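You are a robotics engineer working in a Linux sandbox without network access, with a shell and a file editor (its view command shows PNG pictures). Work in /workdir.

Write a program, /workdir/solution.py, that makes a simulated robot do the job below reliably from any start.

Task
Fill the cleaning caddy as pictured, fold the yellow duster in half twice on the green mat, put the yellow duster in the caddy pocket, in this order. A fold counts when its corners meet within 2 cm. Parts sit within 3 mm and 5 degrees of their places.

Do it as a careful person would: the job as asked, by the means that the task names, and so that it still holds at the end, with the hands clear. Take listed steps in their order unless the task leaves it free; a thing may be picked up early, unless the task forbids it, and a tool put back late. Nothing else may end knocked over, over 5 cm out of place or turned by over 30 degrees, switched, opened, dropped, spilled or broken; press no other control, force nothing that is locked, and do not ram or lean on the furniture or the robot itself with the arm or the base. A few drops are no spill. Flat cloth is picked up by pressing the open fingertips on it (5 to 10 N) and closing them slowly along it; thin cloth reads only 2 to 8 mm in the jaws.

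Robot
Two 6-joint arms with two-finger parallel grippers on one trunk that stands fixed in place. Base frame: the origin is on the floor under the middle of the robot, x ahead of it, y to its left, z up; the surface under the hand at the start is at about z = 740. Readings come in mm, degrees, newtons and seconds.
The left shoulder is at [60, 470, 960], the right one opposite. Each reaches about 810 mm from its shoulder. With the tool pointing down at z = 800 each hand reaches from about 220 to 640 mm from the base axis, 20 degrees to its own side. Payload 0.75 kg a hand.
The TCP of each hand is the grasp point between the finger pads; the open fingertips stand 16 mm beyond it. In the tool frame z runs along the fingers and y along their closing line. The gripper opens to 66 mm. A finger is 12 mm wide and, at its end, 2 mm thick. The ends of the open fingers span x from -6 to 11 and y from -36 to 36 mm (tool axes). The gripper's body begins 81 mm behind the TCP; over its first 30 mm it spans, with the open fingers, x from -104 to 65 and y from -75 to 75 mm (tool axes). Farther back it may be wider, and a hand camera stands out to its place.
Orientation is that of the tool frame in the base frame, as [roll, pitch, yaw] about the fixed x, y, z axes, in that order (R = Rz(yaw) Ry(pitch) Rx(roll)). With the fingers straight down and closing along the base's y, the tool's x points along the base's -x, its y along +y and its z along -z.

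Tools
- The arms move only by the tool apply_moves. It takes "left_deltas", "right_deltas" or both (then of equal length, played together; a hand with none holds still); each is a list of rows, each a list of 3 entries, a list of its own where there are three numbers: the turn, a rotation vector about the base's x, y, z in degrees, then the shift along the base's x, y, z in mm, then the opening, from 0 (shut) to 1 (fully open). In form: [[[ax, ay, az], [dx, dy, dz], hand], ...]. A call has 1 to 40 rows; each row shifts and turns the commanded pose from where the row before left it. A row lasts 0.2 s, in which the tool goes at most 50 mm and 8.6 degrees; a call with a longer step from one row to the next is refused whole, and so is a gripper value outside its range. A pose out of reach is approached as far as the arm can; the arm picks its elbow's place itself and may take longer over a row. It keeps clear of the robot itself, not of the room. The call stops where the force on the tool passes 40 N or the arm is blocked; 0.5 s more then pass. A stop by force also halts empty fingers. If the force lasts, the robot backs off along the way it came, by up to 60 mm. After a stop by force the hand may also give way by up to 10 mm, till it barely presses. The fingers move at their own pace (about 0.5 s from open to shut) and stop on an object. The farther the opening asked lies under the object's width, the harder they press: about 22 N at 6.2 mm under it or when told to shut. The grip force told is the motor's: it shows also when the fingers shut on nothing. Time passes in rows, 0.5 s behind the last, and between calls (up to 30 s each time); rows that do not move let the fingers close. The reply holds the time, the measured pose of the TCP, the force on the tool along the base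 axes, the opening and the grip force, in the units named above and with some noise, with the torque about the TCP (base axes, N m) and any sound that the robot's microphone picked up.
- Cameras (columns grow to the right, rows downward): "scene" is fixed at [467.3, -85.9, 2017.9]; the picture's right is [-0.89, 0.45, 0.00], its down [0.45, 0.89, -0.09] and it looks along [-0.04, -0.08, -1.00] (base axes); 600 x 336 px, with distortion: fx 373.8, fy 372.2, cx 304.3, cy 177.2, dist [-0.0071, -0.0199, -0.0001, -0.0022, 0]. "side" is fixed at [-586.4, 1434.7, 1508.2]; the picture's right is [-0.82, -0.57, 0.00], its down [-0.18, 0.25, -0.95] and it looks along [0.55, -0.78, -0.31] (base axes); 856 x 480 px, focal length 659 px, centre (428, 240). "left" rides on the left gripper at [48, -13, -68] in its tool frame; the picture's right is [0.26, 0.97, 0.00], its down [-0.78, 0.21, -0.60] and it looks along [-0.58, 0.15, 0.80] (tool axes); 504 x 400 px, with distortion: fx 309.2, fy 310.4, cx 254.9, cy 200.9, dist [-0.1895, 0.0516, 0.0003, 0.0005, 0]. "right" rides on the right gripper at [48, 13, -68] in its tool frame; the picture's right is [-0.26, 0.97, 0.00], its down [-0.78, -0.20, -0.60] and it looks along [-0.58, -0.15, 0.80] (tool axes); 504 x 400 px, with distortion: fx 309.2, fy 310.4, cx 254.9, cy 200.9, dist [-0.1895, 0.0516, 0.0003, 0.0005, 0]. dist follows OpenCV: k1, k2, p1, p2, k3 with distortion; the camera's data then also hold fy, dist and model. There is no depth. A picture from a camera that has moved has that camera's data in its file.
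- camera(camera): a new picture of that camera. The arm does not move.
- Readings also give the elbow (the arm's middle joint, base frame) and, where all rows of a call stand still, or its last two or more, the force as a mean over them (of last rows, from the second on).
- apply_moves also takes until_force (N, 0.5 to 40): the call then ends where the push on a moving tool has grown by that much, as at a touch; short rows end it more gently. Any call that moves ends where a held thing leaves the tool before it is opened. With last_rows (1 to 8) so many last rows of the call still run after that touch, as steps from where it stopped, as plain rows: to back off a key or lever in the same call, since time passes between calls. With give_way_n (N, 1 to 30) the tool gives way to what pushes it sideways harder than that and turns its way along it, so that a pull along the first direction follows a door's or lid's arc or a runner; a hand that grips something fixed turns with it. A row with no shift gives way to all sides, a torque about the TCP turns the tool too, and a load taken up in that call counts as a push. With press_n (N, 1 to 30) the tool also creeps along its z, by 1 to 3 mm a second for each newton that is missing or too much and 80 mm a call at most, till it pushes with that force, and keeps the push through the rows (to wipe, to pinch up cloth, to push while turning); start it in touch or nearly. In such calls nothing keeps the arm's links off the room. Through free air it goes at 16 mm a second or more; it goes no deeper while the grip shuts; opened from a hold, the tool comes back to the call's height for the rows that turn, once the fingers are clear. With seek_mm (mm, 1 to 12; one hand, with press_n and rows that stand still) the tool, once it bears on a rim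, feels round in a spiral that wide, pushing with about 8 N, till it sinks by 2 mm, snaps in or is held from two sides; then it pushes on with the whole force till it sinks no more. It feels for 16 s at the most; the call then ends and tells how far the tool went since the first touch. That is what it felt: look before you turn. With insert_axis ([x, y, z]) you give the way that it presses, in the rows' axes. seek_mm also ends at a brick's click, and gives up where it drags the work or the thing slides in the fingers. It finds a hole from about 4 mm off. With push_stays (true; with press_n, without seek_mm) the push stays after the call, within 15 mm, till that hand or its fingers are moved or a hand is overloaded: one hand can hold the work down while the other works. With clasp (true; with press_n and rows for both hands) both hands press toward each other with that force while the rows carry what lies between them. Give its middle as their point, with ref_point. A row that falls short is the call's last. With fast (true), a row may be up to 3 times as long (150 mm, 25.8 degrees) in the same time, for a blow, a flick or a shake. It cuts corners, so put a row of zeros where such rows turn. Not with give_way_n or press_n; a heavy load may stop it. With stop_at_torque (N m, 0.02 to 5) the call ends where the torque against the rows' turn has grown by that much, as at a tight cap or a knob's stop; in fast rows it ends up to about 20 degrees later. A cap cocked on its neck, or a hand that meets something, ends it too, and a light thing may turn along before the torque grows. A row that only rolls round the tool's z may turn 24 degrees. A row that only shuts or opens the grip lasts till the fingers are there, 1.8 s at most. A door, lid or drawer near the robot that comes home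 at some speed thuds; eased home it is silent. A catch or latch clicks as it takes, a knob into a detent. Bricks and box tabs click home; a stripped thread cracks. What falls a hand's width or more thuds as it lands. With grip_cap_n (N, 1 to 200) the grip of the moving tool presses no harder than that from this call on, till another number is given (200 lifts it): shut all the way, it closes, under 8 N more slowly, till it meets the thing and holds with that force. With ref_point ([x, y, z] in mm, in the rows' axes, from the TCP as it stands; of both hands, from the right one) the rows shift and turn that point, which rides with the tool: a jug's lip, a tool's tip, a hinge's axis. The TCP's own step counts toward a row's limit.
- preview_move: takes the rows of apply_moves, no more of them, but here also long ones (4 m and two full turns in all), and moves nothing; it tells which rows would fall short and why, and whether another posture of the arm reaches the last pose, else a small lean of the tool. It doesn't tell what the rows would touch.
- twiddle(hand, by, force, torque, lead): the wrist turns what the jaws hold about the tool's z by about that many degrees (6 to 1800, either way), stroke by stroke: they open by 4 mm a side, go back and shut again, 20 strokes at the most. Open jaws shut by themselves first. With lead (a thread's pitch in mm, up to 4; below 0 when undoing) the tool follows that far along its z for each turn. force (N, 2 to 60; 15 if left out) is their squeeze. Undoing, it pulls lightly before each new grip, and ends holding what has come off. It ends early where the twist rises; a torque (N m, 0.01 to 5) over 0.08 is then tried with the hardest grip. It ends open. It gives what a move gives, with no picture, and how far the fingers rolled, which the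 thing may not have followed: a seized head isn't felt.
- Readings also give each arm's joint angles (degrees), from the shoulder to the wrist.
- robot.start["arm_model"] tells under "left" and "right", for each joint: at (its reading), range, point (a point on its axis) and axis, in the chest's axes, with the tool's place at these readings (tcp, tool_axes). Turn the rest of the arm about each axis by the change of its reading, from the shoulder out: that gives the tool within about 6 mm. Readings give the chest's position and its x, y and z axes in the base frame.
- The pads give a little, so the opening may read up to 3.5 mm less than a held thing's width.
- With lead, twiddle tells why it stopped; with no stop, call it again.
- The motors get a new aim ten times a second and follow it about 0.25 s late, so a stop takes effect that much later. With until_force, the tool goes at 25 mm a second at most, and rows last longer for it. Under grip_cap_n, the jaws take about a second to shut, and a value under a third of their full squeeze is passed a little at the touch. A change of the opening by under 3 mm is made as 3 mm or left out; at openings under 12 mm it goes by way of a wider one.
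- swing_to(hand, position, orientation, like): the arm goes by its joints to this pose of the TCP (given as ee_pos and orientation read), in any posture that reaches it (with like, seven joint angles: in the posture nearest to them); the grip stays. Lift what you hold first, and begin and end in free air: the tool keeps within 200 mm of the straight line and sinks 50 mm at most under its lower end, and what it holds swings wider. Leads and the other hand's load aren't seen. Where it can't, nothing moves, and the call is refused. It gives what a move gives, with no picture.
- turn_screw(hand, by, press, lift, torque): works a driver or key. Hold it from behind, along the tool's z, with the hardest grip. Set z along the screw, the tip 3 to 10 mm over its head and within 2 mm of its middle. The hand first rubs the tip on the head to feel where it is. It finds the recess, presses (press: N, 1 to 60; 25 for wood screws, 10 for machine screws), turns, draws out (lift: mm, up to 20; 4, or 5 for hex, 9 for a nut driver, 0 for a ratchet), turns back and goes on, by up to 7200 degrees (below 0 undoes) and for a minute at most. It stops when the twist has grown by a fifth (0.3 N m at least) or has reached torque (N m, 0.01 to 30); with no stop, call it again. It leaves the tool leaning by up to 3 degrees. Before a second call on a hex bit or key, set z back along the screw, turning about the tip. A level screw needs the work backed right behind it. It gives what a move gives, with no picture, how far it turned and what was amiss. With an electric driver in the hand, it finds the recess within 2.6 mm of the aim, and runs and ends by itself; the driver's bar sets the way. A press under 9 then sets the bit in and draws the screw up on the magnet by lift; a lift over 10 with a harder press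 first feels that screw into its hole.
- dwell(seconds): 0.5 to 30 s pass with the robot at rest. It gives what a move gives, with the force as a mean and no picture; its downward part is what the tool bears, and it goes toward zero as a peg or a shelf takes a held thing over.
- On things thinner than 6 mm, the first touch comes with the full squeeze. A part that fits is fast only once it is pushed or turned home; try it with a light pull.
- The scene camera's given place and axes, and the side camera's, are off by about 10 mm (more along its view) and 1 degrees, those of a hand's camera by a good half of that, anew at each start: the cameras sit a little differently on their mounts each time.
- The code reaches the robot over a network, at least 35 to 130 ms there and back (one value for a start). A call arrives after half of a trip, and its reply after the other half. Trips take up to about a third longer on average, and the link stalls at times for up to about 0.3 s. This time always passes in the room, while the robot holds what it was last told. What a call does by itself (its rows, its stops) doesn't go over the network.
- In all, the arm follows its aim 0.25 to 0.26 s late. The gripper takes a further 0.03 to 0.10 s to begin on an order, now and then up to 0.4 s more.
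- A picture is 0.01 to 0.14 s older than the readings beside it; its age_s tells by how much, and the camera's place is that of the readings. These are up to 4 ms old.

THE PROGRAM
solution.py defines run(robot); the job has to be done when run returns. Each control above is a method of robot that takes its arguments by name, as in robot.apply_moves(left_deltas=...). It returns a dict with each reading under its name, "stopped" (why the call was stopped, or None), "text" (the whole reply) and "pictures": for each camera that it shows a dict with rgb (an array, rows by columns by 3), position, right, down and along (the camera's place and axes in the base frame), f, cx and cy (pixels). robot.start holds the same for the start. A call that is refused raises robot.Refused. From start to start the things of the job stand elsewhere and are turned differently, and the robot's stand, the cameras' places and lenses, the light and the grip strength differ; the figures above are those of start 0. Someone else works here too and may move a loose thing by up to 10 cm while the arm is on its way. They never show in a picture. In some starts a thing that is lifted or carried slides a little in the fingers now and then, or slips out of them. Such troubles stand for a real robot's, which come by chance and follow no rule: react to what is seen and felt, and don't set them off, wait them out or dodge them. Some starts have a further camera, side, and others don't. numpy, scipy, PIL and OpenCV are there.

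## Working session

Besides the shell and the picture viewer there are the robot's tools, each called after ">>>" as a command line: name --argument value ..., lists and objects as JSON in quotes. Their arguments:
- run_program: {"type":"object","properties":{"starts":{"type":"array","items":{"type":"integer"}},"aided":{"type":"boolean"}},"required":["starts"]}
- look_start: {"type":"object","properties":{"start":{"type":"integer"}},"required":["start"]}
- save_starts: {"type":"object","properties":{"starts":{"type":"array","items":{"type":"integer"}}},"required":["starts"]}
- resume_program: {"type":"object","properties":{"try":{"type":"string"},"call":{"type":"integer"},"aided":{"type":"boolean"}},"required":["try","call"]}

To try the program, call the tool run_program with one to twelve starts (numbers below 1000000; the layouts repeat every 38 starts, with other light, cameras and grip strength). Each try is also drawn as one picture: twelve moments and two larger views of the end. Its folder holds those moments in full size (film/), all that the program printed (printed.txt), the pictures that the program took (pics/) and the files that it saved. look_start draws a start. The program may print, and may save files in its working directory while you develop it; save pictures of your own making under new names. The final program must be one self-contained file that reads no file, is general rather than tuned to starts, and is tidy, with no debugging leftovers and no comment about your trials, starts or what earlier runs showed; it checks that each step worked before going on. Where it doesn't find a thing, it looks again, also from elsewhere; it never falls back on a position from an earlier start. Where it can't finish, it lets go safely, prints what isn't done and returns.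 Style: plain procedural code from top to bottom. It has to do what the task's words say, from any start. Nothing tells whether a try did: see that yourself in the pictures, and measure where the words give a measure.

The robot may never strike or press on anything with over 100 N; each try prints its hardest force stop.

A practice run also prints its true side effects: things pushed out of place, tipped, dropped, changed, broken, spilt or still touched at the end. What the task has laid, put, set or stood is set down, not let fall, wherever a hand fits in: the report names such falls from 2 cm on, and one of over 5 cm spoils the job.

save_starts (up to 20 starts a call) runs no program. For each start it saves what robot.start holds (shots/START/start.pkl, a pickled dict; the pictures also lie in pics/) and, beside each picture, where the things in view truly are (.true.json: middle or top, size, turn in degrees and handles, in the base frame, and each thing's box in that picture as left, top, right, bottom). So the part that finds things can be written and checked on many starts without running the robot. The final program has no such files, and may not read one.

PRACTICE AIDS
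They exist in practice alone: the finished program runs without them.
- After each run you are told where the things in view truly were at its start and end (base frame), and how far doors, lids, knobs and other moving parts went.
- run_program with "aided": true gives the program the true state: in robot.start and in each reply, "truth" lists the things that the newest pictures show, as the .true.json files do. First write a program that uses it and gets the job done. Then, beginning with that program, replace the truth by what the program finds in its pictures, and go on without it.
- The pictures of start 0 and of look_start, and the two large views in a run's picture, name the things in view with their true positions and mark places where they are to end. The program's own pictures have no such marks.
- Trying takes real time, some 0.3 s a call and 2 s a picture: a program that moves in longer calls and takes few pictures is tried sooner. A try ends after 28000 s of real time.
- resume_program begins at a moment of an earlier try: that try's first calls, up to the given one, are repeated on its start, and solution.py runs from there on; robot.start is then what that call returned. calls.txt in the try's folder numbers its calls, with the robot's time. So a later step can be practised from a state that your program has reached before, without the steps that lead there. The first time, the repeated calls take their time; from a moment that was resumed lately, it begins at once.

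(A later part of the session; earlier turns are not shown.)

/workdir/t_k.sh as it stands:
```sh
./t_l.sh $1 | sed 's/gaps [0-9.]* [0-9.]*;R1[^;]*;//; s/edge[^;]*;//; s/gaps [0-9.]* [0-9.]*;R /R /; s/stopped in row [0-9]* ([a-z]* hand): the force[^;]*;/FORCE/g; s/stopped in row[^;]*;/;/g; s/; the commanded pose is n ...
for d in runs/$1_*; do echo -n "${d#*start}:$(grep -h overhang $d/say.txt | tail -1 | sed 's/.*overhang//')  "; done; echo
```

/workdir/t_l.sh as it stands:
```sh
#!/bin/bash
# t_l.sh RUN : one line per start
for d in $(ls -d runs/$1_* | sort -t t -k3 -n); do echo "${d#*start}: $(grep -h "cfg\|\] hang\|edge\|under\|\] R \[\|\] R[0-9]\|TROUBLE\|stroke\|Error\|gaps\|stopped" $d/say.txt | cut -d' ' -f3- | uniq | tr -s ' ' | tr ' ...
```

>>> run_program --starts '[168,155,162,154,170,175,2,1,7,19,22,9]' --aided true

```text
start 168: the program ran to its end; ended at 203 s after 64 calls; force stops 0; side effects: none; picture: runs/059_start168/film.png
truly, at the start (base frame, mm): cleaning caddy middle [643.0, -500.0, 753.0], turned 93.0 degrees; contact spray can middle [596.0, 102.0, 792.0], turned -62.0 degrees; key polish bottle middle [652.0, 298.0, 788.0], turned 128.0 degrees; swab tube middle [688.0, 204.0, 782.0], turned -22.0 degrees; key brush middle [485.0, 140.0, 786.0], turned -177.0 degrees; head cleaner bottle middle [680.0, 138.0, 775.0], turned 133.0 degrees; fader grease pot middle [395.0, 326.0, 763.0], turned 31.0 degrees; dust blower middle [574.0, 210.0, 794.0], turned -172.0 degrees; cleaning cassette box middle [422.0, 219.0, 773.0], turned -88.0 degrees; screen wipes pack middle [417.0, 117.0, 770.0], turned 65.0 degrees; yellow duster middle [511.0, -136.0, 743.0], its own corners [[354.0, -2.0, 743.0], [376.0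, -282.0, 744.0], [659.0, -265.0, 743.0], [637.0, 15.0, 743.0]], 100% lying open; green mat top [510.0, -135.0, 742.0], turned -90.0 degrees; caddy pocket top [716.0, -496.0, 746.0], turned 93.0 degrees; yellow patch plug middle [393.0, 584.0, 745.0], turned -177.0 degrees; yellow patch plug middle [437.0, 584.0, 745.0], turned -176.0 degrees; modular synth middle [540.0, 755.0, 772.0], turned -90.0 degrees
truly, at the end (base frame, mm): cleaning caddy middle [643.0, -500.0, 753.0], turned 93.0 degrees; contact spray can middle [596.0, 102.0, 792.0], turned -62.0 degrees; key polish bottle middle [652.0, 298.0, 788.0], turned 128.0 degrees; swab tube middle [688.0, 204.0, 782.0], turned -22.0 degrees; key brush middle [485.0, 140.0, 786.0], turned -177.0 degrees; head cleaner bottle middle [680.0, 138.0, 775.0], turned 133.0 degrees; fader grease pot middle [395.0, 326.0, 763.0], turned 31.0 degrees; dust blower middle [574.0, 210.0, 794.0], turned -172.0 degrees; cleaning cassette box middle [422.0, 219.0, 773.0], turned -88.0 degrees; screen wipes pack middle [417.0, 117.0, 770.0], turned 65.0 degrees; yellow duster middle [730.0, -499.0, 757.0], its own corners [[732.0, -435.0, 747.0], [769.0, -417.0, 748.0], [770.0, -418.0, 747.0], [770.0, -430.0, 747.0]], 24% lying open; green mat top [510.0, -135.0, 742.0], turned -90.0 degrees; caddy pocket top [716.0, -496.0, 746.0], turned 93.0 degrees; yellow patch plug middle [393.0, 584.0, 745.0], turned -177.0 degrees; caddy leaflet middle [789.0, -143.0, 873.0], turned -89.0 degrees; yellow patch plug middle [437.0, 584.0, 745.0], turned -176.0 degrees
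Mishap: the duster's lowest layer was not caught

start 155: the program ran to its end; ended at 181 s after 50 calls; force stops 2, the hardest at 47 N; side effects: care cloth is still touched; picture: runs/059_start155/film.png
truly, at the start (base frame, mm): cleaning caddy middle [472.0, -455.0, 753.0], turned 103.0 degrees; contact spray can middle [559.0, 207.0, 792.0], turned -19.0 degrees; key polish bottle middle [347.0, 202.0, 788.0], turned 78.0 degrees; swab tube middle [651.0, 319.0, 782.0], turned 174.0 degrees; key brush middle [601.0, 141.0, 786.0], turned 38.0 degrees; head cleaner bottle middle [280.0, 218.0, 775.0], turned 117.0 degrees; fader grease pot middle [336.0, 336.0, 763.0], turned -179.0 degrees; dust blower middle [642.0, 230.0, 794.0], turned -72.0 degrees; cleaning cassette box middle [528.0, 308.0, 773.0], turned -57.0 degrees; screen wipes pack middle [411.0, 190.0, 770.0], turned -113.0 degrees; yellow duster middle [470.0, -66.0, 743.0], its own corners [[320.0, 75.0, 743.0], [328.0, -206.0, 744.0], [612.0, -202.0, 743.0], [603.0, 79.0, 743.0]], 100% lying open; green mat top [460.0, -85.0, 742.0], turned -90.0 degrees; caddy pocket top [543.0, -438.0, 746.0], turned 103.0 degrees; caddy leaflet middle [738.0, -78.0, 873.0], turned -91.0 degrees
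truly, at the end (base frame, mm): cleaning caddy middle [472.0, -455.0, 753.0], turned 103.0 degrees; contact spray can middle [559.0, 207.0, 792.0], turned -19.0 degrees; key polish bottle middle [347.0, 202.0, 788.0], turned 78.0 degrees; swab tube middle [651.0, 319.0, 782.0], turned 174.0 degrees; key brush middle [601.0, 141.0, 786.0], turned 38.0 degrees; head cleaner bottle middle [280.0, 218.0, 775.0], turned 117.0 degrees; fader grease pot middle [336.0, 336.0, 763.0], turned -179.0 degrees; dust blower middle [642.0, 230.0, 794.0], turned -72.0 degrees; cleaning cassette box middle [528.0, 308.0, 773.0], turned -57.0 degrees; screen wipes pack middle [411.0, 190.0, 770.0], turned -113.0 degrees; yellow duster middle [356.0, -132.0, 748.0], its own corners [[281.0, -84.0, 743.0], [274.0, -94.0, 763.0], [271.0, -95.0, 742.0], [275.0, -90.0, 742.0]], 26% lying open; green mat top [460.0, -85.0, 742.0], turned -90.0 degrees; caddy pocket top [543.0, -438.0, 746.0], turned 103.0 degrees; yellow patch plug middle [343.0, 634.0, 745.0], turned -177.0 degrees; yellow patch plug middle [387.0, 634.0, 745.0], turned -176.0 degrees; yellow patch lead middle [365.0, 537.0, 742.0]
Mishap: stopped in row 11 (right hand): the force on the tool passed its limit at 40 N (the readings are from after the stop); the commanded pose is now the measured one
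Mishap: stopped in row 12 (right hand): the force on the tool passed its limit at 47 N (the readings are from after the stop); the commanded pose is now the measured one

start 162: the program ran to its end; ended at 169 s after 47 calls; force stops 0; side effects: none; picture: runs/059_start162/film.png
truly, at the start (base frame, mm): cleaning caddy middle [443.0, -311.0, 753.0], turned -96.0 degrees; contact spray can middle [368.0, 250.0, 792.0], turned 6.0 degrees; key polish bottle middle [639.0, 492.0, 788.0], turned -37.0 degrees; swab tube middle [292.0, 253.0, 782.0], turned 145.0 degrees; key brush middle [758.0, 355.0, 786.0], turned -107.0 degrees; head cleaner bottle middle [435.0, 260.0, 775.0], turned 7.0 degrees; fader grease pot middle [651.0, 317.0, 763.0], turned -16.0 degrees; dust blower middle [539.0, 456.0, 794.0], turned 82.0 degrees; cleaning cassette box middle [513.0, 307.0, 773.0], turned -86.0 degrees; screen wipes pack middle [394.0, 375.0, 770.0], turned -65.0 degrees; yellow duster middle [479.0, 5.0, 743.0], its own corners [[324.0, 141.0, 743.0], [342.0, -139.0, 744.0], [625.0, -126.0, 743.0], [607.0, 154.0, 743.0]], 100% lying open; green mat top [460.0, 15.0, 742.0], turned -90.0 degrees; caddy pocket top [370.0, -304.0, 746.0], turned -96.0 degrees; yellow patch plug middle [343.0, 734.0, 745.0], turned -177.0 degrees; yellow patch plug middle [387.0, 734.0, 745.0], turned -176.0 degrees; yellow patch lead middle [365.0, 637.0, 742.0]
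truly, at the end (base frame, mm): cleaning caddy middle [443.0, -311.0, 753.0], turned -96.0 degrees; contact spray can middle [368.0, 250.0, 792.0], turned 6.0 degrees; key polish bottle middle [639.0, 492.0, 788.0], turned -37.0 degrees; swab tube middle [292.0, 253.0, 782.0], turned 145.0 degrees; key brush middle [758.0, 355.0, 786.0], turned -107.0 degrees; head cleaner bottle middle [435.0, 260.0, 775.0], turned 7.0 degrees; fader grease pot middle [651.0, 317.0, 763.0], turned -16.0 degrees; dust blower middle [539.0, 456.0, 794.0], turned 82.0 degrees; cleaning cassette box middle [513.0, 307.0, 773.0], turned -86.0 degrees; screen wipes pack middle [394.0, 375.0, 770.0], turned -65.0 degrees; yellow duster middle [381.0, -302.0, 752.0], its own corners [[334.0, -228.0, 747.0], [323.0, -236.0, 754.0], [319.0, -227.0, 749.0], [321.0, -229.0, 747.0]], 27% lying open; green mat top [460.0, 15.0, 742.0], turned -90.0 degrees; caddy pocket top [370.0, -304.0, 746.0], turned -96.0 degrees; yellow patch lead middle [365.0, 637.0, 742.0]; yellow patch plug middle [343.0, 734.0, 745.0], turned -177.0 degrees; yellow patch plug middle [387.0, 734.0, 745.0], turned -176.0 degrees

start 154: the program ran to its end; ended at 203 s after 61 calls; force stops 0; side effects: none; picture: runs/059_start154/film.png
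truly, at the start (base frame, mm): cleaning caddy middle [475.0, -413.0, 753.0], turned 97.0 degrees; contact spray can middle [777.0, 230.0, 792.0], turned 134.0 degrees; key polish bottle middle [531.0, 404.0, 788.0], turned -45.0 degrees; swab tube middle [747.0, 389.0, 782.0], turned 0.0 degrees; key brush middle [536.0, 268.0, 786.0], turned 174.0 degrees; head cleaner bottle middle [594.0, 229.0, 775.0], turned -6.0 degrees; fader grease pot middle [611.0, 324.0, 763.0], turned 71.0 degrees; dust blower middle [357.0, 399.0, 794.0], turned 70.0 degrees; cleaning cassette box middle [460.0, 236.0, 773.0], turned -110.0 degrees; screen wipes pack middle [439.0, 324.0, 770.0], turned 158.0 degrees; yellow duster middle [511.0, -36.0, 743.0], its own corners [[354.0, 98.0, 743.0], [376.0, -182.0, 744.0], [659.0, -165.0, 743.0], [637.0, 115.0, 743.0]], 100% lying open; green mat top [510.0, -35.0, 742.0], turned -90.0 degrees; caddy pocket top [548.0, -404.0, 746.0], turned 97.0 degrees; yellow patch plug middle [393.0, 684.0, 745.0], turned -177.0 degrees; yellow patch plug middle [437.0, 684.0, 745.0], turned -176.0 degrees; yellow patch lead middle [415.0, 587.0, 742.0]
truly, at the end (base frame, mm): cleaning caddy middle [475.0, -413.0, 753.0], turned 97.0 degrees; contact spray can middle [777.0, 230.0, 792.0], turned 134.0 degrees; key polish bottle middle [531.0, 404.0, 788.0], turned -45.0 degrees; swab tube middle [747.0, 389.0, 782.0], turned 0.0 degrees; key brush middle [536.0, 268.0, 786.0], turned 174.0 degrees; head cleaner bottle middle [594.0, 229.0, 775.0], turned -6.0 degrees; fader grease pot middle [611.0, 324.0, 763.0], turned 71.0 degrees; dust blower middle [357.0, 399.0, 794.0], turned 70.0 degrees; cleaning cassette box middle [460.0, 236.0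, 773.0], turned -110.0 degrees; screen wipes pack middle [439.0, 324.0, 770.0], turned 158.0 degrees; yellow duster middle [547.0, -406.0, 752.0], its own corners [[473.0, -347.0, 747.0], [472.0, -363.0, 754.0], [464.0, -366.0, 748.0], [467.0, -371.0, 747.0]], 27% lying open; green mat top [510.0, -35.0, 742.0], turned -90.0 degrees; caddy pocket top [548.0, -404.0, 746.0], turned 97.0 degrees; yellow patch plug middle [393.0, 684.0, 745.0], turned -177.0 degrees; yellow patch lead middle [415.0, 587.0, 742.0]; yellow patch plug middle [437.0, 684.0, 745.0], turned -176.0 degrees
Mishap: the duster's lowest layer was not caught

start 170: the program ran to its end; ended at 201 s after 65 calls; force stops 0; side effects: none; picture: runs/059_start170/film.png
truly, at the start (base frame, mm): cleaning caddy middle [494.0, -403.0, 754.0], turned -173.0 degrees; contact spray can middle [699.0, 207.0, 792.0], turned -84.0 degrees; key polish bottle middle [694.0, 271.0, 788.0], turned -34.0 degrees; swab tube middle [631.0, 362.0, 782.0], turned -159.0 degrees; key brush middle [514.0, 349.0, 786.0], turned -107.0 degrees; head cleaner bottle middle [459.0, 350.0, 775.0], turned -42.0 degrees; fader grease pot middle [371.0, 222.0, 763.0], turned 136.0 degrees; dust blower middle [486.0, 217.0, 794.0], turned -28.0 degrees; cleaning cassette box middle [312.0, 327.0, 773.0], turned -48.0 degrees; screen wipes pack middle [600.0, 292.0, 770.0], turned 99.0 degrees; yellow duster middle [461.0, -36.0, 743.0], its own corners [[304.0, 98.0, 743.0], [326.0, -182.0, 744.0], [609.0, -165.0, 743.0], [587.0, 115.0, 743.0]], 100% lying open; green mat top [460.0, -35.0, 742.0], turned -90.0 degrees; caddy pocket top [485.0, -330.0, 747.0], turned -173.0 degrees; caddy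 leaflet middle [745.0, -44.0, 873.0], turned -91.0 degrees; orange patch lead middle [455.0, 512.0, 742.0]; purple patch lead middle [545.0, 512.0, 742.0]
truly, at the end (base frame, mm): cleaning caddy middle [494.0, -403.0, 754.0], turned -173.0 degrees; contact spray can middle [699.0, 207.0, 792.0], turned -84.0 degrees; key polish bottle middle [694.0, 271.0, 788.0], turned -34.0 degrees; swab tube middle [631.0, 362.0, 782.0], turned -159.0 degrees; key brush middle [514.0, 349.0, 786.0], turned -107.0 degrees; head cleaner bottle middle [459.0, 350.0, 775.0], turned -42.0 degrees; fader grease pot middle [371.0, 222.0, 763.0], turned 136.0 degrees; dust blower middle [486.0, 217.0, 794.0], turned -28.0 degrees; cleaning cassette box middle [312.0, 327.0, 773.0], turned -48.0 degrees; screen wipes pack middle [600.0, 292.0, 770.0], turned 99.0 degrees; yellow duster middle [478.0, -334.0, 756.0], its own corners [[404.0, -274.0, 749.0], [407.0, -292.0, 759.0], [397.0, -293.0, 749.0], [400.0, -293.0, 749.0]], 25% lying open; green mat top [460.0, -35.0, 742.0], turned -90.0 degrees; caddy pocket top [485.0, -330.0, 747.0], turned -173.0 degrees; yellow patch plug middle [343.0, 684.0, 745.0], turned -177.0 degrees; yellow patch lead middle [365.0, 587.0, 742.0]; yellow patch plug middle [387.0, 684.0, 745.0], turned -176.0 degrees
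Mishap: the duster's lowest layer was not caught

start 175: the program ran to its end; ended at 169 s after 50 calls; force stops 2, the hardest at 41 N; side effects: care cloth is still touched; picture: runs/059_start175/film.png
truly, at the start (base frame, mm): cleaning caddy middle [445.0, -397.0, 753.0], turned -88.0 degrees; contact spray can middle [428.0, 225.0, 792.0], turned -55.0 degrees; key polish bottle middle [324.0, 210.0, 788.0], turned 58.0 degrees; swab tube middle [487.0, 259.0, 782.0], turned 95.0 degrees; key brush middle [703.0, 208.0, 786.0], turned 179.0 degrees; head cleaner bottle middle [582.0, 425.0, 775.0], turned -60.0 degrees; fader grease pot middle [584.0, 343.0, 763.0], turned -160.0 degrees; dust blower middle [583.0, 219.0, 794.0], turned -102.0 degrees; cleaning cassette box middle [376.0, 317.0, 773.0], turned -55.0 degrees; screen wipes pack middle [254.0, 311.0, 770.0], turned -109.0 degrees; yellow duster middle [406.0, -12.0, 743.0], its own corners [[254.0, 127.0, 743.0], [266.0, -154.0, 744.0], [550.0, -146.0, 743.0], [537.0, 135.0, 743.0]], 100% lying open; green mat top [410.0, -35.0, 742.0], turned -90.0 degrees; caddy pocket top [371.0, -400.0, 746.0], turned -88.0 degrees; caddy leaflet middle [694.0, -47.0, 873.0], turned -91.0 degrees; orange patch lead middle [405.0, 512.0, 742.0]
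truly, at the end (base frame, mm): cleaning caddy middle [445.0, -397.0, 753.0], turned -88.0 degrees; contact spray can middle [428.0, 225.0, 792.0], turned -55.0 degrees; key polish bottle middle [324.0, 210.0, 788.0], turned 58.0 degrees; swab tube middle [487.0, 259.0, 782.0], turned 95.0 degrees; key brush middle [703.0, 208.0, 786.0], turned 179.0 degrees; head cleaner bottle middle [582.0, 425.0, 775.0], turned -60.0 degrees; fader grease pot middle [584.0, 343.0, 763.0], turned -160.0 degrees; dust blower middle [583.0, 219.0, 794.0], turned -102.0 degrees; cleaning cassette box middle [376.0, 317.0, 773.0], turned -55.0 degrees; screen wipes pack middle [254.0, 311.0, 770.0], turned -109.0 degrees; yellow duster middle [338.0, -135.0, 748.0], its own corners [[258.0, -93.0, 743.0], [253.0, -99.0, 753.0], [249.0, -98.0, 746.0], [253.0, -94.0, 744.0]], 27% lying open; green mat top [410.0, -35.0, 742.0], turned -90.0 degrees; caddy pocket top [371.0, -400.0, 746.0], turned -88.0 degrees; yellow patch lead middle [315.0, 587.0, 742.0]; orange patch plug middle [383.0, 609.0, 745.0], turned -177.0 degrees; orange patch lead middle [405.0, 512.0, 742.0]
Mishap: stopped in row 10 (right hand): the force on the tool passed its limit at 40 N (the readings are from after the stop); the commanded pose is now the measured one
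Mishap: stopped in row 11 (right hand): the force on the tool passed its limit at 41 N (the readings are from after the stop); the commanded pose is now the measured one

start 2: the program ran to its end; ended at 172 s after 50 calls; force stops 0; side effects: none; picture: runs/059_start2/film.png
truly, at the start (base frame, mm): cleaning caddy middle [476.0, -413.0, 753.0], turned 97.0 degrees; contact spray can middle [777.0, 230.0, 792.0], turned 134.0 degrees; key polish bottle middle [531.0, 404.0, 788.0], turned -45.0 degrees; swab tube middle [747.0, 389.0, 782.0], turned 0.0 degrees; key brush middle [536.0, 268.0, 786.0], turned 174.0 degrees; head cleaner bottle middle [593.0, 230.0, 775.0], turned -6.0 degrees; fader grease pot middle [611.0, 324.0, 763.0], turned 71.0 degrees; dust blower middle [357.0, 399.0, 794.0], turned 70.0 degrees; cleaning cassette box middle [460.0, 236.0, 773.0], turned -110.0 degrees; screen wipes pack middle [439.0, 324.0, 770.0], turned 158.0 degrees; yellow duster middle [511.0, -36.0, 743.0], its own corners [[354.0, 98.0, 743.0], [376.0, -182.0, 744.0], [659.0, -165.0, 743.0], [637.0, 115.0, 743.0]], 100% lying open; green mat top [510.0, -35.0, 742.0], turned -90.0 degrees; caddy pocket top [548.0, -403.0, 746.0], turned 97.0 degrees; yellow patch plug middle [393.0, 684.0, 745.0], turned -177.0 degrees; yellow patch plug middle [437.0, 684.0, 745.0], turned -176.0 degrees; yellow patch lead middle [415.0, 587.0, 742.0]
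truly, at the end (base frame, mm): cleaning caddy middle [476.0, -413.0, 753.0], turned 97.0 degrees; contact spray can middle [777.0, 230.0, 792.0], turned 134.0 degrees; key polish bottle middle [531.0, 404.0, 788.0], turned -45.0 degrees; swab tube middle [747.0, 389.0, 782.0], turned 0.0 degrees; key brush middle [536.0, 268.0, 786.0], turned 174.0 degrees; head cleaner bottle middle [593.0, 230.0, 775.0], turned -6.0 degrees; fader grease pot middle [611.0, 324.0, 763.0], turned 71.0 degrees; dust blower middle [357.0, 399.0, 794.0], turned 70.0 degrees; cleaning cassette box middle [460.0, 236.0, 773.0], turned -110.0 degrees; screen wipes pack middle [439.0, 324.0, 770.0], turned 158.0 degrees; yellow duster middle [555.0, -406.0, 753.0], its own corners [[489.0, -346.0, 747.0], [499.0, -335.0, 753.0], [485.0, -339.0, 750.0], [488.0, -345.0, 749.0]], 26% lying open; green mat top [510.0, -35.0, 742.0], turned -90.0 degrees; caddy pocket top [548.0, -403.0, 746.0], turned 97.0 degrees; yellow patch plug middle [393.0, 684.0, 745.0], turned -177.0 degrees; yellow patch lead middle [415.0, 587.0, 742.0]; yellow patch plug middle [437.0, 684.0, 745.0], turned -176.0 degrees

start 1: the program ran to its end; ended at 172 s after 50 calls; force stops 0; side effects: none; picture: runs/059_start1/film.png
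truly, at the start (base frame, mm): cleaning caddy middle [454.0, -427.0, 753.0], turned 91.0 degrees; contact spray can middle [535.0, 214.0, 792.0], turned -46.0 degrees; key polish bottle middle [466.0, 107.0, 788.0], turned 100.0 degrees; swab tube middle [693.0, 181.0, 782.0], turned 66.0 degrees; key brush middle [515.0, 309.0, 786.0], turned 68.0 degrees; head cleaner bottle middle [622.0, 248.0, 775.0], turned 74.0 degrees; fader grease pot middle [319.0, 132.0, 763.0], turned -145.0 degrees; dust blower middle [622.0, 160.0, 794.0], turned 43.0 degrees; cleaning cassette box middle [337.0, 254.0, 773.0], turned -65.0 degrees; screen wipes pack middle [390.0, 117.0, 770.0], turned 102.0 degrees; yellow duster middle [461.0, -136.0, 743.0], its own corners [[304.0, -2.0, 743.0], [326.0, -282.0, 744.0], [609.0, -265.0, 743.0], [587.0, 15.0, 743.0]], 100% lying open; green mat top [460.0, -135.0, 742.0], turned -90.0 degrees; caddy pocket top [527.0, -427.0, 746.0], turned 91.0 degrees; yellow patch plug middle [387.0, 584.0, 745.0], turned -176.0 degrees; yellow patch plug middle [343.0, 584.0, 745.0], turned -177.0 degrees; modular synth middle [490.0, 755.0, 772.0], turned -90.0 degrees
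truly, at the end (base frame, mm): cleaning caddy middle [454.0, -427.0, 753.0], turned 91.0 degrees; contact spray can middle [535.0, 214.0, 792.0], turned -46.0 degrees; key polish bottle middle [466.0, 107.0, 788.0], turned 100.0 degrees; swab tube middle [693.0, 181.0, 782.0], turned 66.0 degrees; key brush middle [515.0, 309.0, 786.0], turned 68.0 degrees; head cleaner bottle middle [622.0, 248.0, 775.0], turned 74.0 degrees; fader grease pot middle [319.0, 132.0, 763.0], turned -145.0 degrees; dust blower middle [622.0, 160.0, 794.0], turned 43.0 degrees; cleaning cassette box middle [337.0, 254.0, 773.0], turned -65.0 degrees; screen wipes pack middle [390.0, 117.0, 770.0], turned 102.0 degrees; yellow duster middle [548.0, -420.0, 752.0], its own corners [[487.0, -353.0, 747.0], [474.0, -362.0, 754.0], [473.0, -359.0, 748.0], [479.0, -368.0, 747.0]], 26% lying open; green mat top [460.0, -135.0, 742.0], turned -90.0 degrees; caddy pocket top [527.0, -427.0, 746.0], turned 91.0 degrees; yellow patch plug middle [343.0, 584.0, 745.0], turned -177.0 degrees; yellow patch plug middle [387.0, 584.0, 745.0], turned -176.0 degrees; yellow patch lead middle [365.0, 487.0, 742.0]

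start 7: the program ran to its end; ended at 168 s after 51 calls; force stops 0; side effects: none; picture: runs/059_start7/film.png
truly, at the start (base frame, mm): cleaning caddy middle [473.0, -357.0, 753.0], turned -84.0 degrees; contact spray can middle [543.0, 362.0, 792.0], turned 81.0 degrees; key polish bottle middle [475.0, 301.0, 788.0], turned -53.0 degrees; swab tube middle [368.0, 369.0, 782.0], turned -47.0 degrees; key brush middle [684.0, 293.0, 786.0], turned 179.0 degrees; head cleaner bottle middle [593.0, 316.0, 775.0], turned 91.0 degrees; fader grease pot middle [294.0, 228.0, 763.0], turned -141.0 degrees; dust blower middle [317.0, 438.0, 794.0], turned -31.0 degrees; cleaning cassette box middle [452.0, 413.0, 773.0], turned -81.0 degrees; screen wipes pack middle [392.0, 285.0, 770.0], turned 8.0 degrees; yellow duster middle [481.0, 5.0, 743.0], its own corners [[325.0, 140.0, 743.0], [345.0, -140.0, 744.0], [628.0, -125.0, 743.0], [608.0, 155.0, 743.0]], 100% lying open; green mat top [460.0, 15.0, 742.0], turned -90.0 degrees; caddy pocket top [400.0, -365.0, 746.0], turned -84.0 degrees
truly, at the end (base frame, mm): cleaning caddy middle [473.0, -357.0, 753.0], turned -84.0 degrees; contact spray can middle [543.0, 362.0, 792.0], turned 81.0 degrees; key polish bottle middle [475.0, 301.0, 788.0], turned -53.0 degrees; swab tube middle [368.0, 369.0, 782.0], turned -47.0 degrees; key brush middle [684.0, 293.0, 786.0], turned 179.0 degrees; head cleaner bottle middle [593.0, 316.0, 775.0], turned 91.0 degrees; fader grease pot middle [294.0, 228.0, 763.0], turned -141.0 degrees; dust blower middle [317.0, 438.0, 794.0], turned -31.0 degrees; cleaning cassette box middle [452.0, 413.0, 773.0], turned -81.0 degrees; screen wipes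 pack middle [392.0, 285.0, 770.0], turned 8.0 degrees; yellow duster middle [411.0, -370.0, 753.0], its own corners [[354.0, -304.0, 747.0], [359.0, -299.0, 754.0], [349.0, -296.0, 751.0], [346.0, -303.0, 748.0]], 25% lying open; green mat top [460.0, 15.0, 742.0], turned -90.0 degrees; caddy pocket top [400.0, -365.0, 746.0], turned -84.0 degrees; yellow patch lead middle [365.0, 637.0, 742.0]; yellow patch plug middle [343.0, 734.0, 745.0], turned -177.0 degrees; yellow patch plug middle [387.0, 734.0, 745.0], turned -176.0 degrees

start 19: the program ran to its end; ended at 160 s after 47 calls; force stops 2, the hardest at 40 N; side effects: care cloth is still touched; picture: runs/059_start19/film.png
truly, at the start (base frame, mm): cleaning caddy middle [528.0, -528.0, 753.0], turned -82.0 degrees; contact spray can middle [281.0, 149.0, 792.0], turned 72.0 degrees; key polish bottle middle [514.0, 255.0, 788.0], turned 165.0 degrees; swab tube middle [446.0, 125.0, 782.0], turned 69.0 degrees; key brush middle [517.0, 108.0, 786.0], turned 135.0 degrees; head cleaner bottle middle [569.0, 129.0, 775.0], turned 9.0 degrees; fader grease pot middle [626.0, 246.0, 763.0], turned -4.0 degrees; dust blower middle [378.0, 120.0, 794.0], turned -99.0 degrees; cleaning cassette box middle [456.0, 211.0, 773.0], turned -86.0 degrees; screen wipes pack middle [404.0, 190.0, 770.0], turned -125.0 degrees; yellow duster middle [454.0, -145.0, 743.0], its own corners [[304.0, -3.0, 743.0], [311.0, -284.0, 744.0], [595.0, -282.0, 743.0], [588.0, -1.0, 743.0]], 100% lying open; green mat top [460.0, -135.0, 742.0], turned -90.0 degrees; caddy pocket top [455.0, -538.0, 746.0], turned -82.0 degrees; yellow patch plug middle [387.0, 584.0, 745.0], turned -176.0 degrees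; yellow patch plug middle [343.0, 584.0, 745.0], turned -177.0 degrees; modular synth middle [490.0, 755.0, 772.0], turned -90.0 degrees
truly, at the end (base frame, mm): cleaning caddy middle [528.0, -528.0, 753.0], turned -82.0 degrees; contact spray can middle [281.0, 149.0, 792.0], turned 72.0 degrees; key polish bottle middle [514.0, 255.0, 788.0], turned 165.0 degrees; swab tube middle [446.0, 125.0, 782.0], turned 69.0 degrees; key brush middle [517.0, 108.0, 786.0], turned 135.0 degrees; head cleaner bottle middle [569.0, 129.0, 775.0], turned 9.0 degrees; fader grease pot middle [626.0, 246.0, 763.0], turned -4.0 degrees; dust blower middle [378.0, 120.0, 794.0], turned -99.0 degrees; cleaning cassette box middle [456.0, 211.0, 773.0], turned -86.0 degrees; screen wipes pack middle [404.0, 190.0, 770.0], turned -125.0 degrees; yellow duster middle [367.0, -132.0, 748.0], its own corners [[290.0, -83.0, 743.0], [283.0, -89.0, 750.0], [281.0, -89.0, 746.0], [285.0, -88.0, 745.0]], 27% lying open; green mat top [460.0, -135.0, 742.0], turned -90.0 degrees; caddy pocket top [455.0, -538.0, 746.0], turned -82.0 degrees; yellow patch plug middle [343.0, 584.0, 745.0], turned -177.0 degrees; yellow patch plug middle [387.0, 584.0, 745.0], turned -176.0 degrees; yellow patch lead middle [365.0, 487.0, 742.0]
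Mishap: stopped in row 12 (right hand): the force on the tool passed its limit at 40 N (the readings are from after the stop); the commanded pose is now the measured one
Mishap: stopped in row 10 (right hand): the force on the tool passed its limit at 40 N (the readings are from after the stop); the commanded pose is now the measured one

start 22: the program ran to its end; ended at 170 s after 48 calls; force stops 0; side effects: none; picture: runs/059_start22/film.png
truly, at the start (base frame, mm): cleaning caddy middle [495.0, -355.0, 753.0], turned -76.0 degrees; contact spray can middle [596.0, 337.0, 792.0], turned 48.0 degrees; key polish bottle middle [492.0, 408.0, 788.0], turned -14.0 degrees; swab tube middle [599.0, 433.0, 782.0], turned 35.0 degrees; key brush middle [703.0, 279.0, 786.0], turned 42.0 degrees; head cleaner bottle middle [428.0, 326.0, 775.0], turned -176.0 degrees; fader grease pot middle [308.0, 259.0, 763.0], turned -23.0 degrees; dust blower middle [685.0, 468.0, 794.0], turned 156.0 degrees; cleaning cassette box middle [297.0, 394.0, 773.0], turned -74.0 degrees; screen wipes pack middle [517.0, 243.0, 770.0], turned -168.0 degrees; yellow duster middle [448.0, 44.0, 743.0], its own corners [[297.0, 185.0, 743.0], [307.0, -96.0, 744.0], [590.0, -92.0, 743.0], [581.0, 189.0, 743.0]], 100% lying open; green mat top [460.0, 15.0, 742.0], turned -90.0 degrees; caddy pocket top [423.0, -374.0, 746.0], turned -76.0 degrees; yellow patch plug middle [343.0, 734.0, 745.0], turned -177.0 degrees; yellow patch plug middle [387.0, 734.0, 745.0], turned -176.0 degrees; yellow patch lead middle [365.0, 637.0, 742.0]
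truly, at the end (base frame, mm): cleaning caddy middle [495.0, -355.0, 753.0], turned -76.0 degrees; contact spray can middle [596.0, 337.0, 792.0], turned 48.0 degrees; key polish bottle middle [492.0, 408.0, 788.0], turned -14.0 degrees; swab tube middle [599.0, 433.0, 782.0], turned 35.0 degrees; key brush middle [703.0, 279.0, 786.0], turned 42.0 degrees; head cleaner bottle middle [428.0, 326.0, 775.0], turned -176.0 degrees; fader grease pot middle [308.0, 259.0, 763.0], turned -23.0 degrees; dust blower middle [685.0, 468.0, 794.0], turned 156.0 degrees; cleaning cassette box middle [297.0, 394.0, 773.0], turned -74.0 degrees; screen wipes pack middle [517.0, 243.0, 770.0], turned -168.0 degrees; yellow duster middle [431.0, -371.0, 752.0], its own corners [[350.0, -336.0, 747.0], [348.0, -328.0, 753.0], [341.0, -332.0, 750.0], [346.0, -334.0, 749.0]], 27% lying open; green mat top [460.0, 15.0, 742.0], turned -90.0 degrees; caddy pocket top [423.0, -374.0, 746.0], turned -76.0 degrees; yellow patch lead middle [365.0, 637.0, 742.0]; yellow patch plug middle [343.0, 734.0, 745.0], turned -177.0 degrees; yellow patch plug middle [387.0, 734.0, 745.0], turned -176.0 degrees

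start 9: the program ran to its end; ended at 206 s after 65 calls; force stops 0; side effects: none; picture: runs/059_start9/film.png
truly, at the start (base frame, mm): cleaning caddy middle [548.0, -442.0, 753.0], turned 100.0 degrees; contact spray can middle [321.0, 179.0, 792.0], turned 97.0 degrees; key polish bottle middle [556.0, 334.0, 788.0], turned 69.0 degrees; swab tube middle [721.0, 346.0, 782.0], turned -73.0 degrees; key brush middle [720.0, 283.0, 786.0], turned -155.0 degrees; head cleaner bottle middle [601.0, 258.0, 775.0], turned 149.0 degrees; fader grease pot middle [306.0, 303.0, 763.0], turned 7.0 degrees; dust blower middle [519.0, 171.0, 794.0], turned -111.0 degrees; cleaning cassette box middle [453.0, 266.0, 773.0], turned -44.0 degrees; screen wipes pack middle [298.0, 122.0, 771.0], turned -138.0 degrees; yellow duster middle [438.0, -76.0, 743.0], its own corners [[281.0, 58.0, 743.0], [303.0, -223.0, 744.0], [587.0, -204.0, 743.0], [564.0, 76.0, 743.0]], 100% lying open; green mat top [460.0, -85.0, 742.0], turned -90.0 degrees; caddy pocket top [621.0, -429.0, 746.0], turned 100.0 degrees; yellow patch plug middle [343.0, 634.0, 745.0], turned -177.0 degrees; yellow patch plug middle [387.0, 634.0, 745.0], turned -176.0 degrees; modular synth middle [490.0, 805.0, 772.0], turned -90.0 degrees
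truly, at the end (base frame, mm): cleaning caddy middle [548.0, -442.0, 753.0], turned 100.0 degrees; contact spray can middle [321.0, 179.0, 792.0], turned 97.0 degrees; key polish bottle middle [556.0, 334.0, 788.0], turned 69.0 degrees; swab tube middle [721.0, 346.0, 782.0], turned -73.0 degrees; key brush middle [720.0, 283.0, 786.0], turned -155.0 degrees; head cleaner bottle middle [601.0, 258.0, 775.0], turned 149.0 degrees; fader grease pot middle [306.0, 303.0, 763.0], turned 7.0 degrees; dust blower middle [519.0, 171.0, 794.0], turned -111.0 degrees; cleaning cassette box middle [453.0, 266.0, 773.0], turned -44.0 degrees; screen wipes pack middle [298.0, 122.0, 771.0], turned -138.0 degrees; yellow duster middle [627.0, -430.0, 753.0], its own corners [[560.0, -370.0, 747.0], [552.0, -381.0, 753.0], [548.0, -380.0, 748.0], [552.0, -379.0, 747.0]], 27% lying open; green mat top [460.0, -85.0, 742.0], turned -90.0 degrees; caddy pocket top [621.0, -429.0, 746.0], turned 100.0 degrees; yellow patch plug middle [343.0, 634.0, 745.0], turned -177.0 degrees; yellow patch plug middle [387.0, 634.0, 745.0], turned -176.0 degrees; yellow patch lead middle [365.0, 537.0, 742.0]
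Mishap: the duster's lowest layer was not caught
```

```bash
cd /workdir; ./t_k.sh 059; cat /tmp/all.txt
```

```text
7: cfg 0;R [10 12 5] [-4 2 -3] z749 max 12;gaps 5.3;under 0.36 [61. 88. 76. 68.];hang [-12. 15. 5. 2.] 4.4;R3 [ 8 6 -5] [0 8 5] z754 max 15
168: cfg 0;R [ 9 13 7] [-7 -1 -3] z749 max 13;gaps 6.7;under 0.00 [ 1. 96. 87. 79.];TROUBLE the duster's lowest layer was not caught;R [11 13 9] [-10 -9 -9] z751 max 16;gaps 7.3;under 0.16 [ 69. 109. 103. 99.];hang [ 1. 35. 25. 27.] 4.5;R3 [-10 1 2] [37 42 41] z748 max 42;
170: cfg 0;R [ 7 10 2] [-4 1 -3] z749 max 11;gaps 3.9;under 0.00 [ 1. 81. 80. 59.];TROUBLE the duster's lowest layer was not caught;R [ 7 11 -3] [-25 -18 -12] z750 max 26;gaps 6.8;under 0.28 [ 80. 105. 83. 72.];hang [ 5. 31. 9. -1.] 4.6;R3 [ 8 11 1] [-17 -17 -18] z759 max 21;
19: cfg 1;R [ 6 11 4] [-3 -2 -3] z749 max 12;pinch stopped FORCE;TROUBLE FORCE;R [ 7 11 6] [-3 -3 -3] z750 max 12;pinch stopped FORCE;TROUBLE FORCE;
155: cfg 1;R [ 7 11 6] [-2 1 -1] z749 max 12;pinch stopped FORCE;TROUBLE FORCE;R [ 6 11 8] [-1 -3 -2] z749 max 12;pinch stopped FORCE;TROUBLE FORCE;
175: cfg 1;R [5 9 1] [ 2 2 -3] z749 max 10;pinch stopped FORCE;TROUBLE FORCE;R [ 5 10 5] [ 1 -1 -4] z751 max 10;pinch stopped FORCE;TROUBLE FORCE;
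2: cfg 2;R [ 5 10 7] [-4 0 -5] z749 max 11;gaps 5.1;under 0.26 [79. 98. 89. 88.];hang [-1. 25. 17. 14.] 4.6;R3 [ 1 4 -10] [ 1 7 11] z753 max 16
22: cfg 2;R [5 9 3] [ 0 1 -1] z749 max 10;gaps 6.4;under 0.43 [ 91. 118. 113. 107.];hang [15. 45. 42. 34.] 4.3;R3 [ 3 7 -1] [3 7 8] z753 max 10
162: cfg 2;R [6 9 4] [-4 1 -6] z749 max 9;gaps 4.4;under 0.32 [76. 98. 89. 82.];hang [ 5. 20. 12. 10.] 4.2;R3 [13 15 10] [-3 -1 -9] z754 max 15
1: cfg 3;R [ 7 11 3] [-7 -2 -5] z749 max 12;gaps 5.6;under 0.39 [70. 94. 87. 75.];hang [-10. 24. 21. -0.] 3.6;R3 [ 9 14 14] [-14 -5 -8] z754 max 17
9: cfg 3;R [ 4 11 1] [-5 -1 -2] z749 max 11;gaps 3.8;under 0.00 [ 1. 101. 90. 85.];TROUBLE the duster's lowest layer was not caught;R [ 6 11 1] [-14 -13 -16] z751 max 18;gaps 5.1;under 0.27 [81. 97. 91. 88.];hang [-4. 10. 1. 0.] 4.8;R3 [ 9 14 10] [ -8 -8 -10] z753 max 16;
154: cfg 3;R [10 14 9] [-9 -4 -8] z749 max 15;gaps 3.5;under 0.00 [ 1. 98. 95. 89.];TROUBLE the duster's lowest layer was not caught;R [17 16 7] [-29 -23 -25] z750 max 33;gaps 4.8;under 0.25 [ 94. 110. 90. 87.];hang [18. 38. 13. 10.] 4.6;R3 [12 14 5] [-22 -16 -15] z754 max 25;
1: 9  154: 286  155: 321  162: -5  168: 361  170: 192  175: 264  19: 403  2: -2  22: -6  7: 1  9: 312  
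0 410 -185 XXXXXXXX
1 460 -135 plan 10.0 room 34 [36.  0.] [0. 0.
2 510 -35 plan 10.5 room 34 [36.  0.] [0. 0.
3 460 -85 plan 10.0 room 34 [36.  0.] [0. 0.
4 460 15 plan 10.3 room 25 [30.  0.] [-3.  
5 460 -35 plan 10.0 room 34 [36.  0.] [0. 0.
6 460 15 plan 10.3 room 25 [30.  0.] [-3.  
7 460 15 plan 10.3 room 25 [30.  0.] [-3.  
8 460 15 plan 10.3 room 25 [30.  0.] [-3.  
9 460 -85 plan 10.0 room 34 [36.  0.] [0. 0.
10 460 15 plan 10.3 room 25 [30.  0.] [-3.  
11 460 -35 plan 10.0 room 34 [36.  0.] [0. 0.
12 460 15 plan 10.3 room 25 [30.  0.] [-3.  
13 460 15 plan 10.3 room 25 [30.  0.] [-3.  
14 460 -85 plan 10.0 room 34 [36.  0.] [0. 0.
15 460 -85 plan 10.0 room 34 [36.  0.] [0. 0.
16 510 -135 plan 10.7 room 34 [36.  0.] [0. 0.
17 510 -35 plan 10.5 room 34 [36.  0.] [0. 0.
18 460 -35 plan 10.0 room 34 [36.  0.] [0. 0.
19 460 -135 plan 10.0 room 34 [36.  0.] [0. 0.
20 460 -85 plan 10.0 room 34 [36.  0.] [0. 0.
21 460 -85 plan 10.0 room 34 [36.  0.] [0. 0.
22 460 15 plan 10.3 room 25 [30.  0.] [-3.  
23 410 -35 plan 9.8 room 35 [36.  0.] [0. 0.]
24 460 -85 plan 10.0 room 34 [36.  0.] [0. 0.
25 460 15 plan 10.3 room 25 [30.  0.] [-3.  
26 460 -85 plan 10.0 room 34 [36.  0.] [0. 0.
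27 460 -85 plan 10.0 room 34 [36.  0.] [0. 0.
28 460 15 plan 10.3 room 25 [30.  0.] [-3.  
29 460 -85 plan 10.0 room 34 [36.  0.] [0. 0.
30 460 -85 plan 10.0 room 34 [36.  0.] [0. 0.
31 460 -35 plan 10.0 room 34 [36.  0.] [0. 0.
32 460 -35 plan 10.0 room 34 [36.  0.] [0. 0.
33 510 -135 plan 10.7 room 34 [36.  0.] [0. 0.
34 460 -135 plan 10.0 room 34 [36.  0.] [0. 0.
35 460 15 plan 10.3 room 25 [30.  0.] [-3.  
36 460 15 plan 10.3 room 25 [30.  0.] [-3.  
37 510 -85 plan 10.5 room 34 [36.  0.] [0. 0.
```

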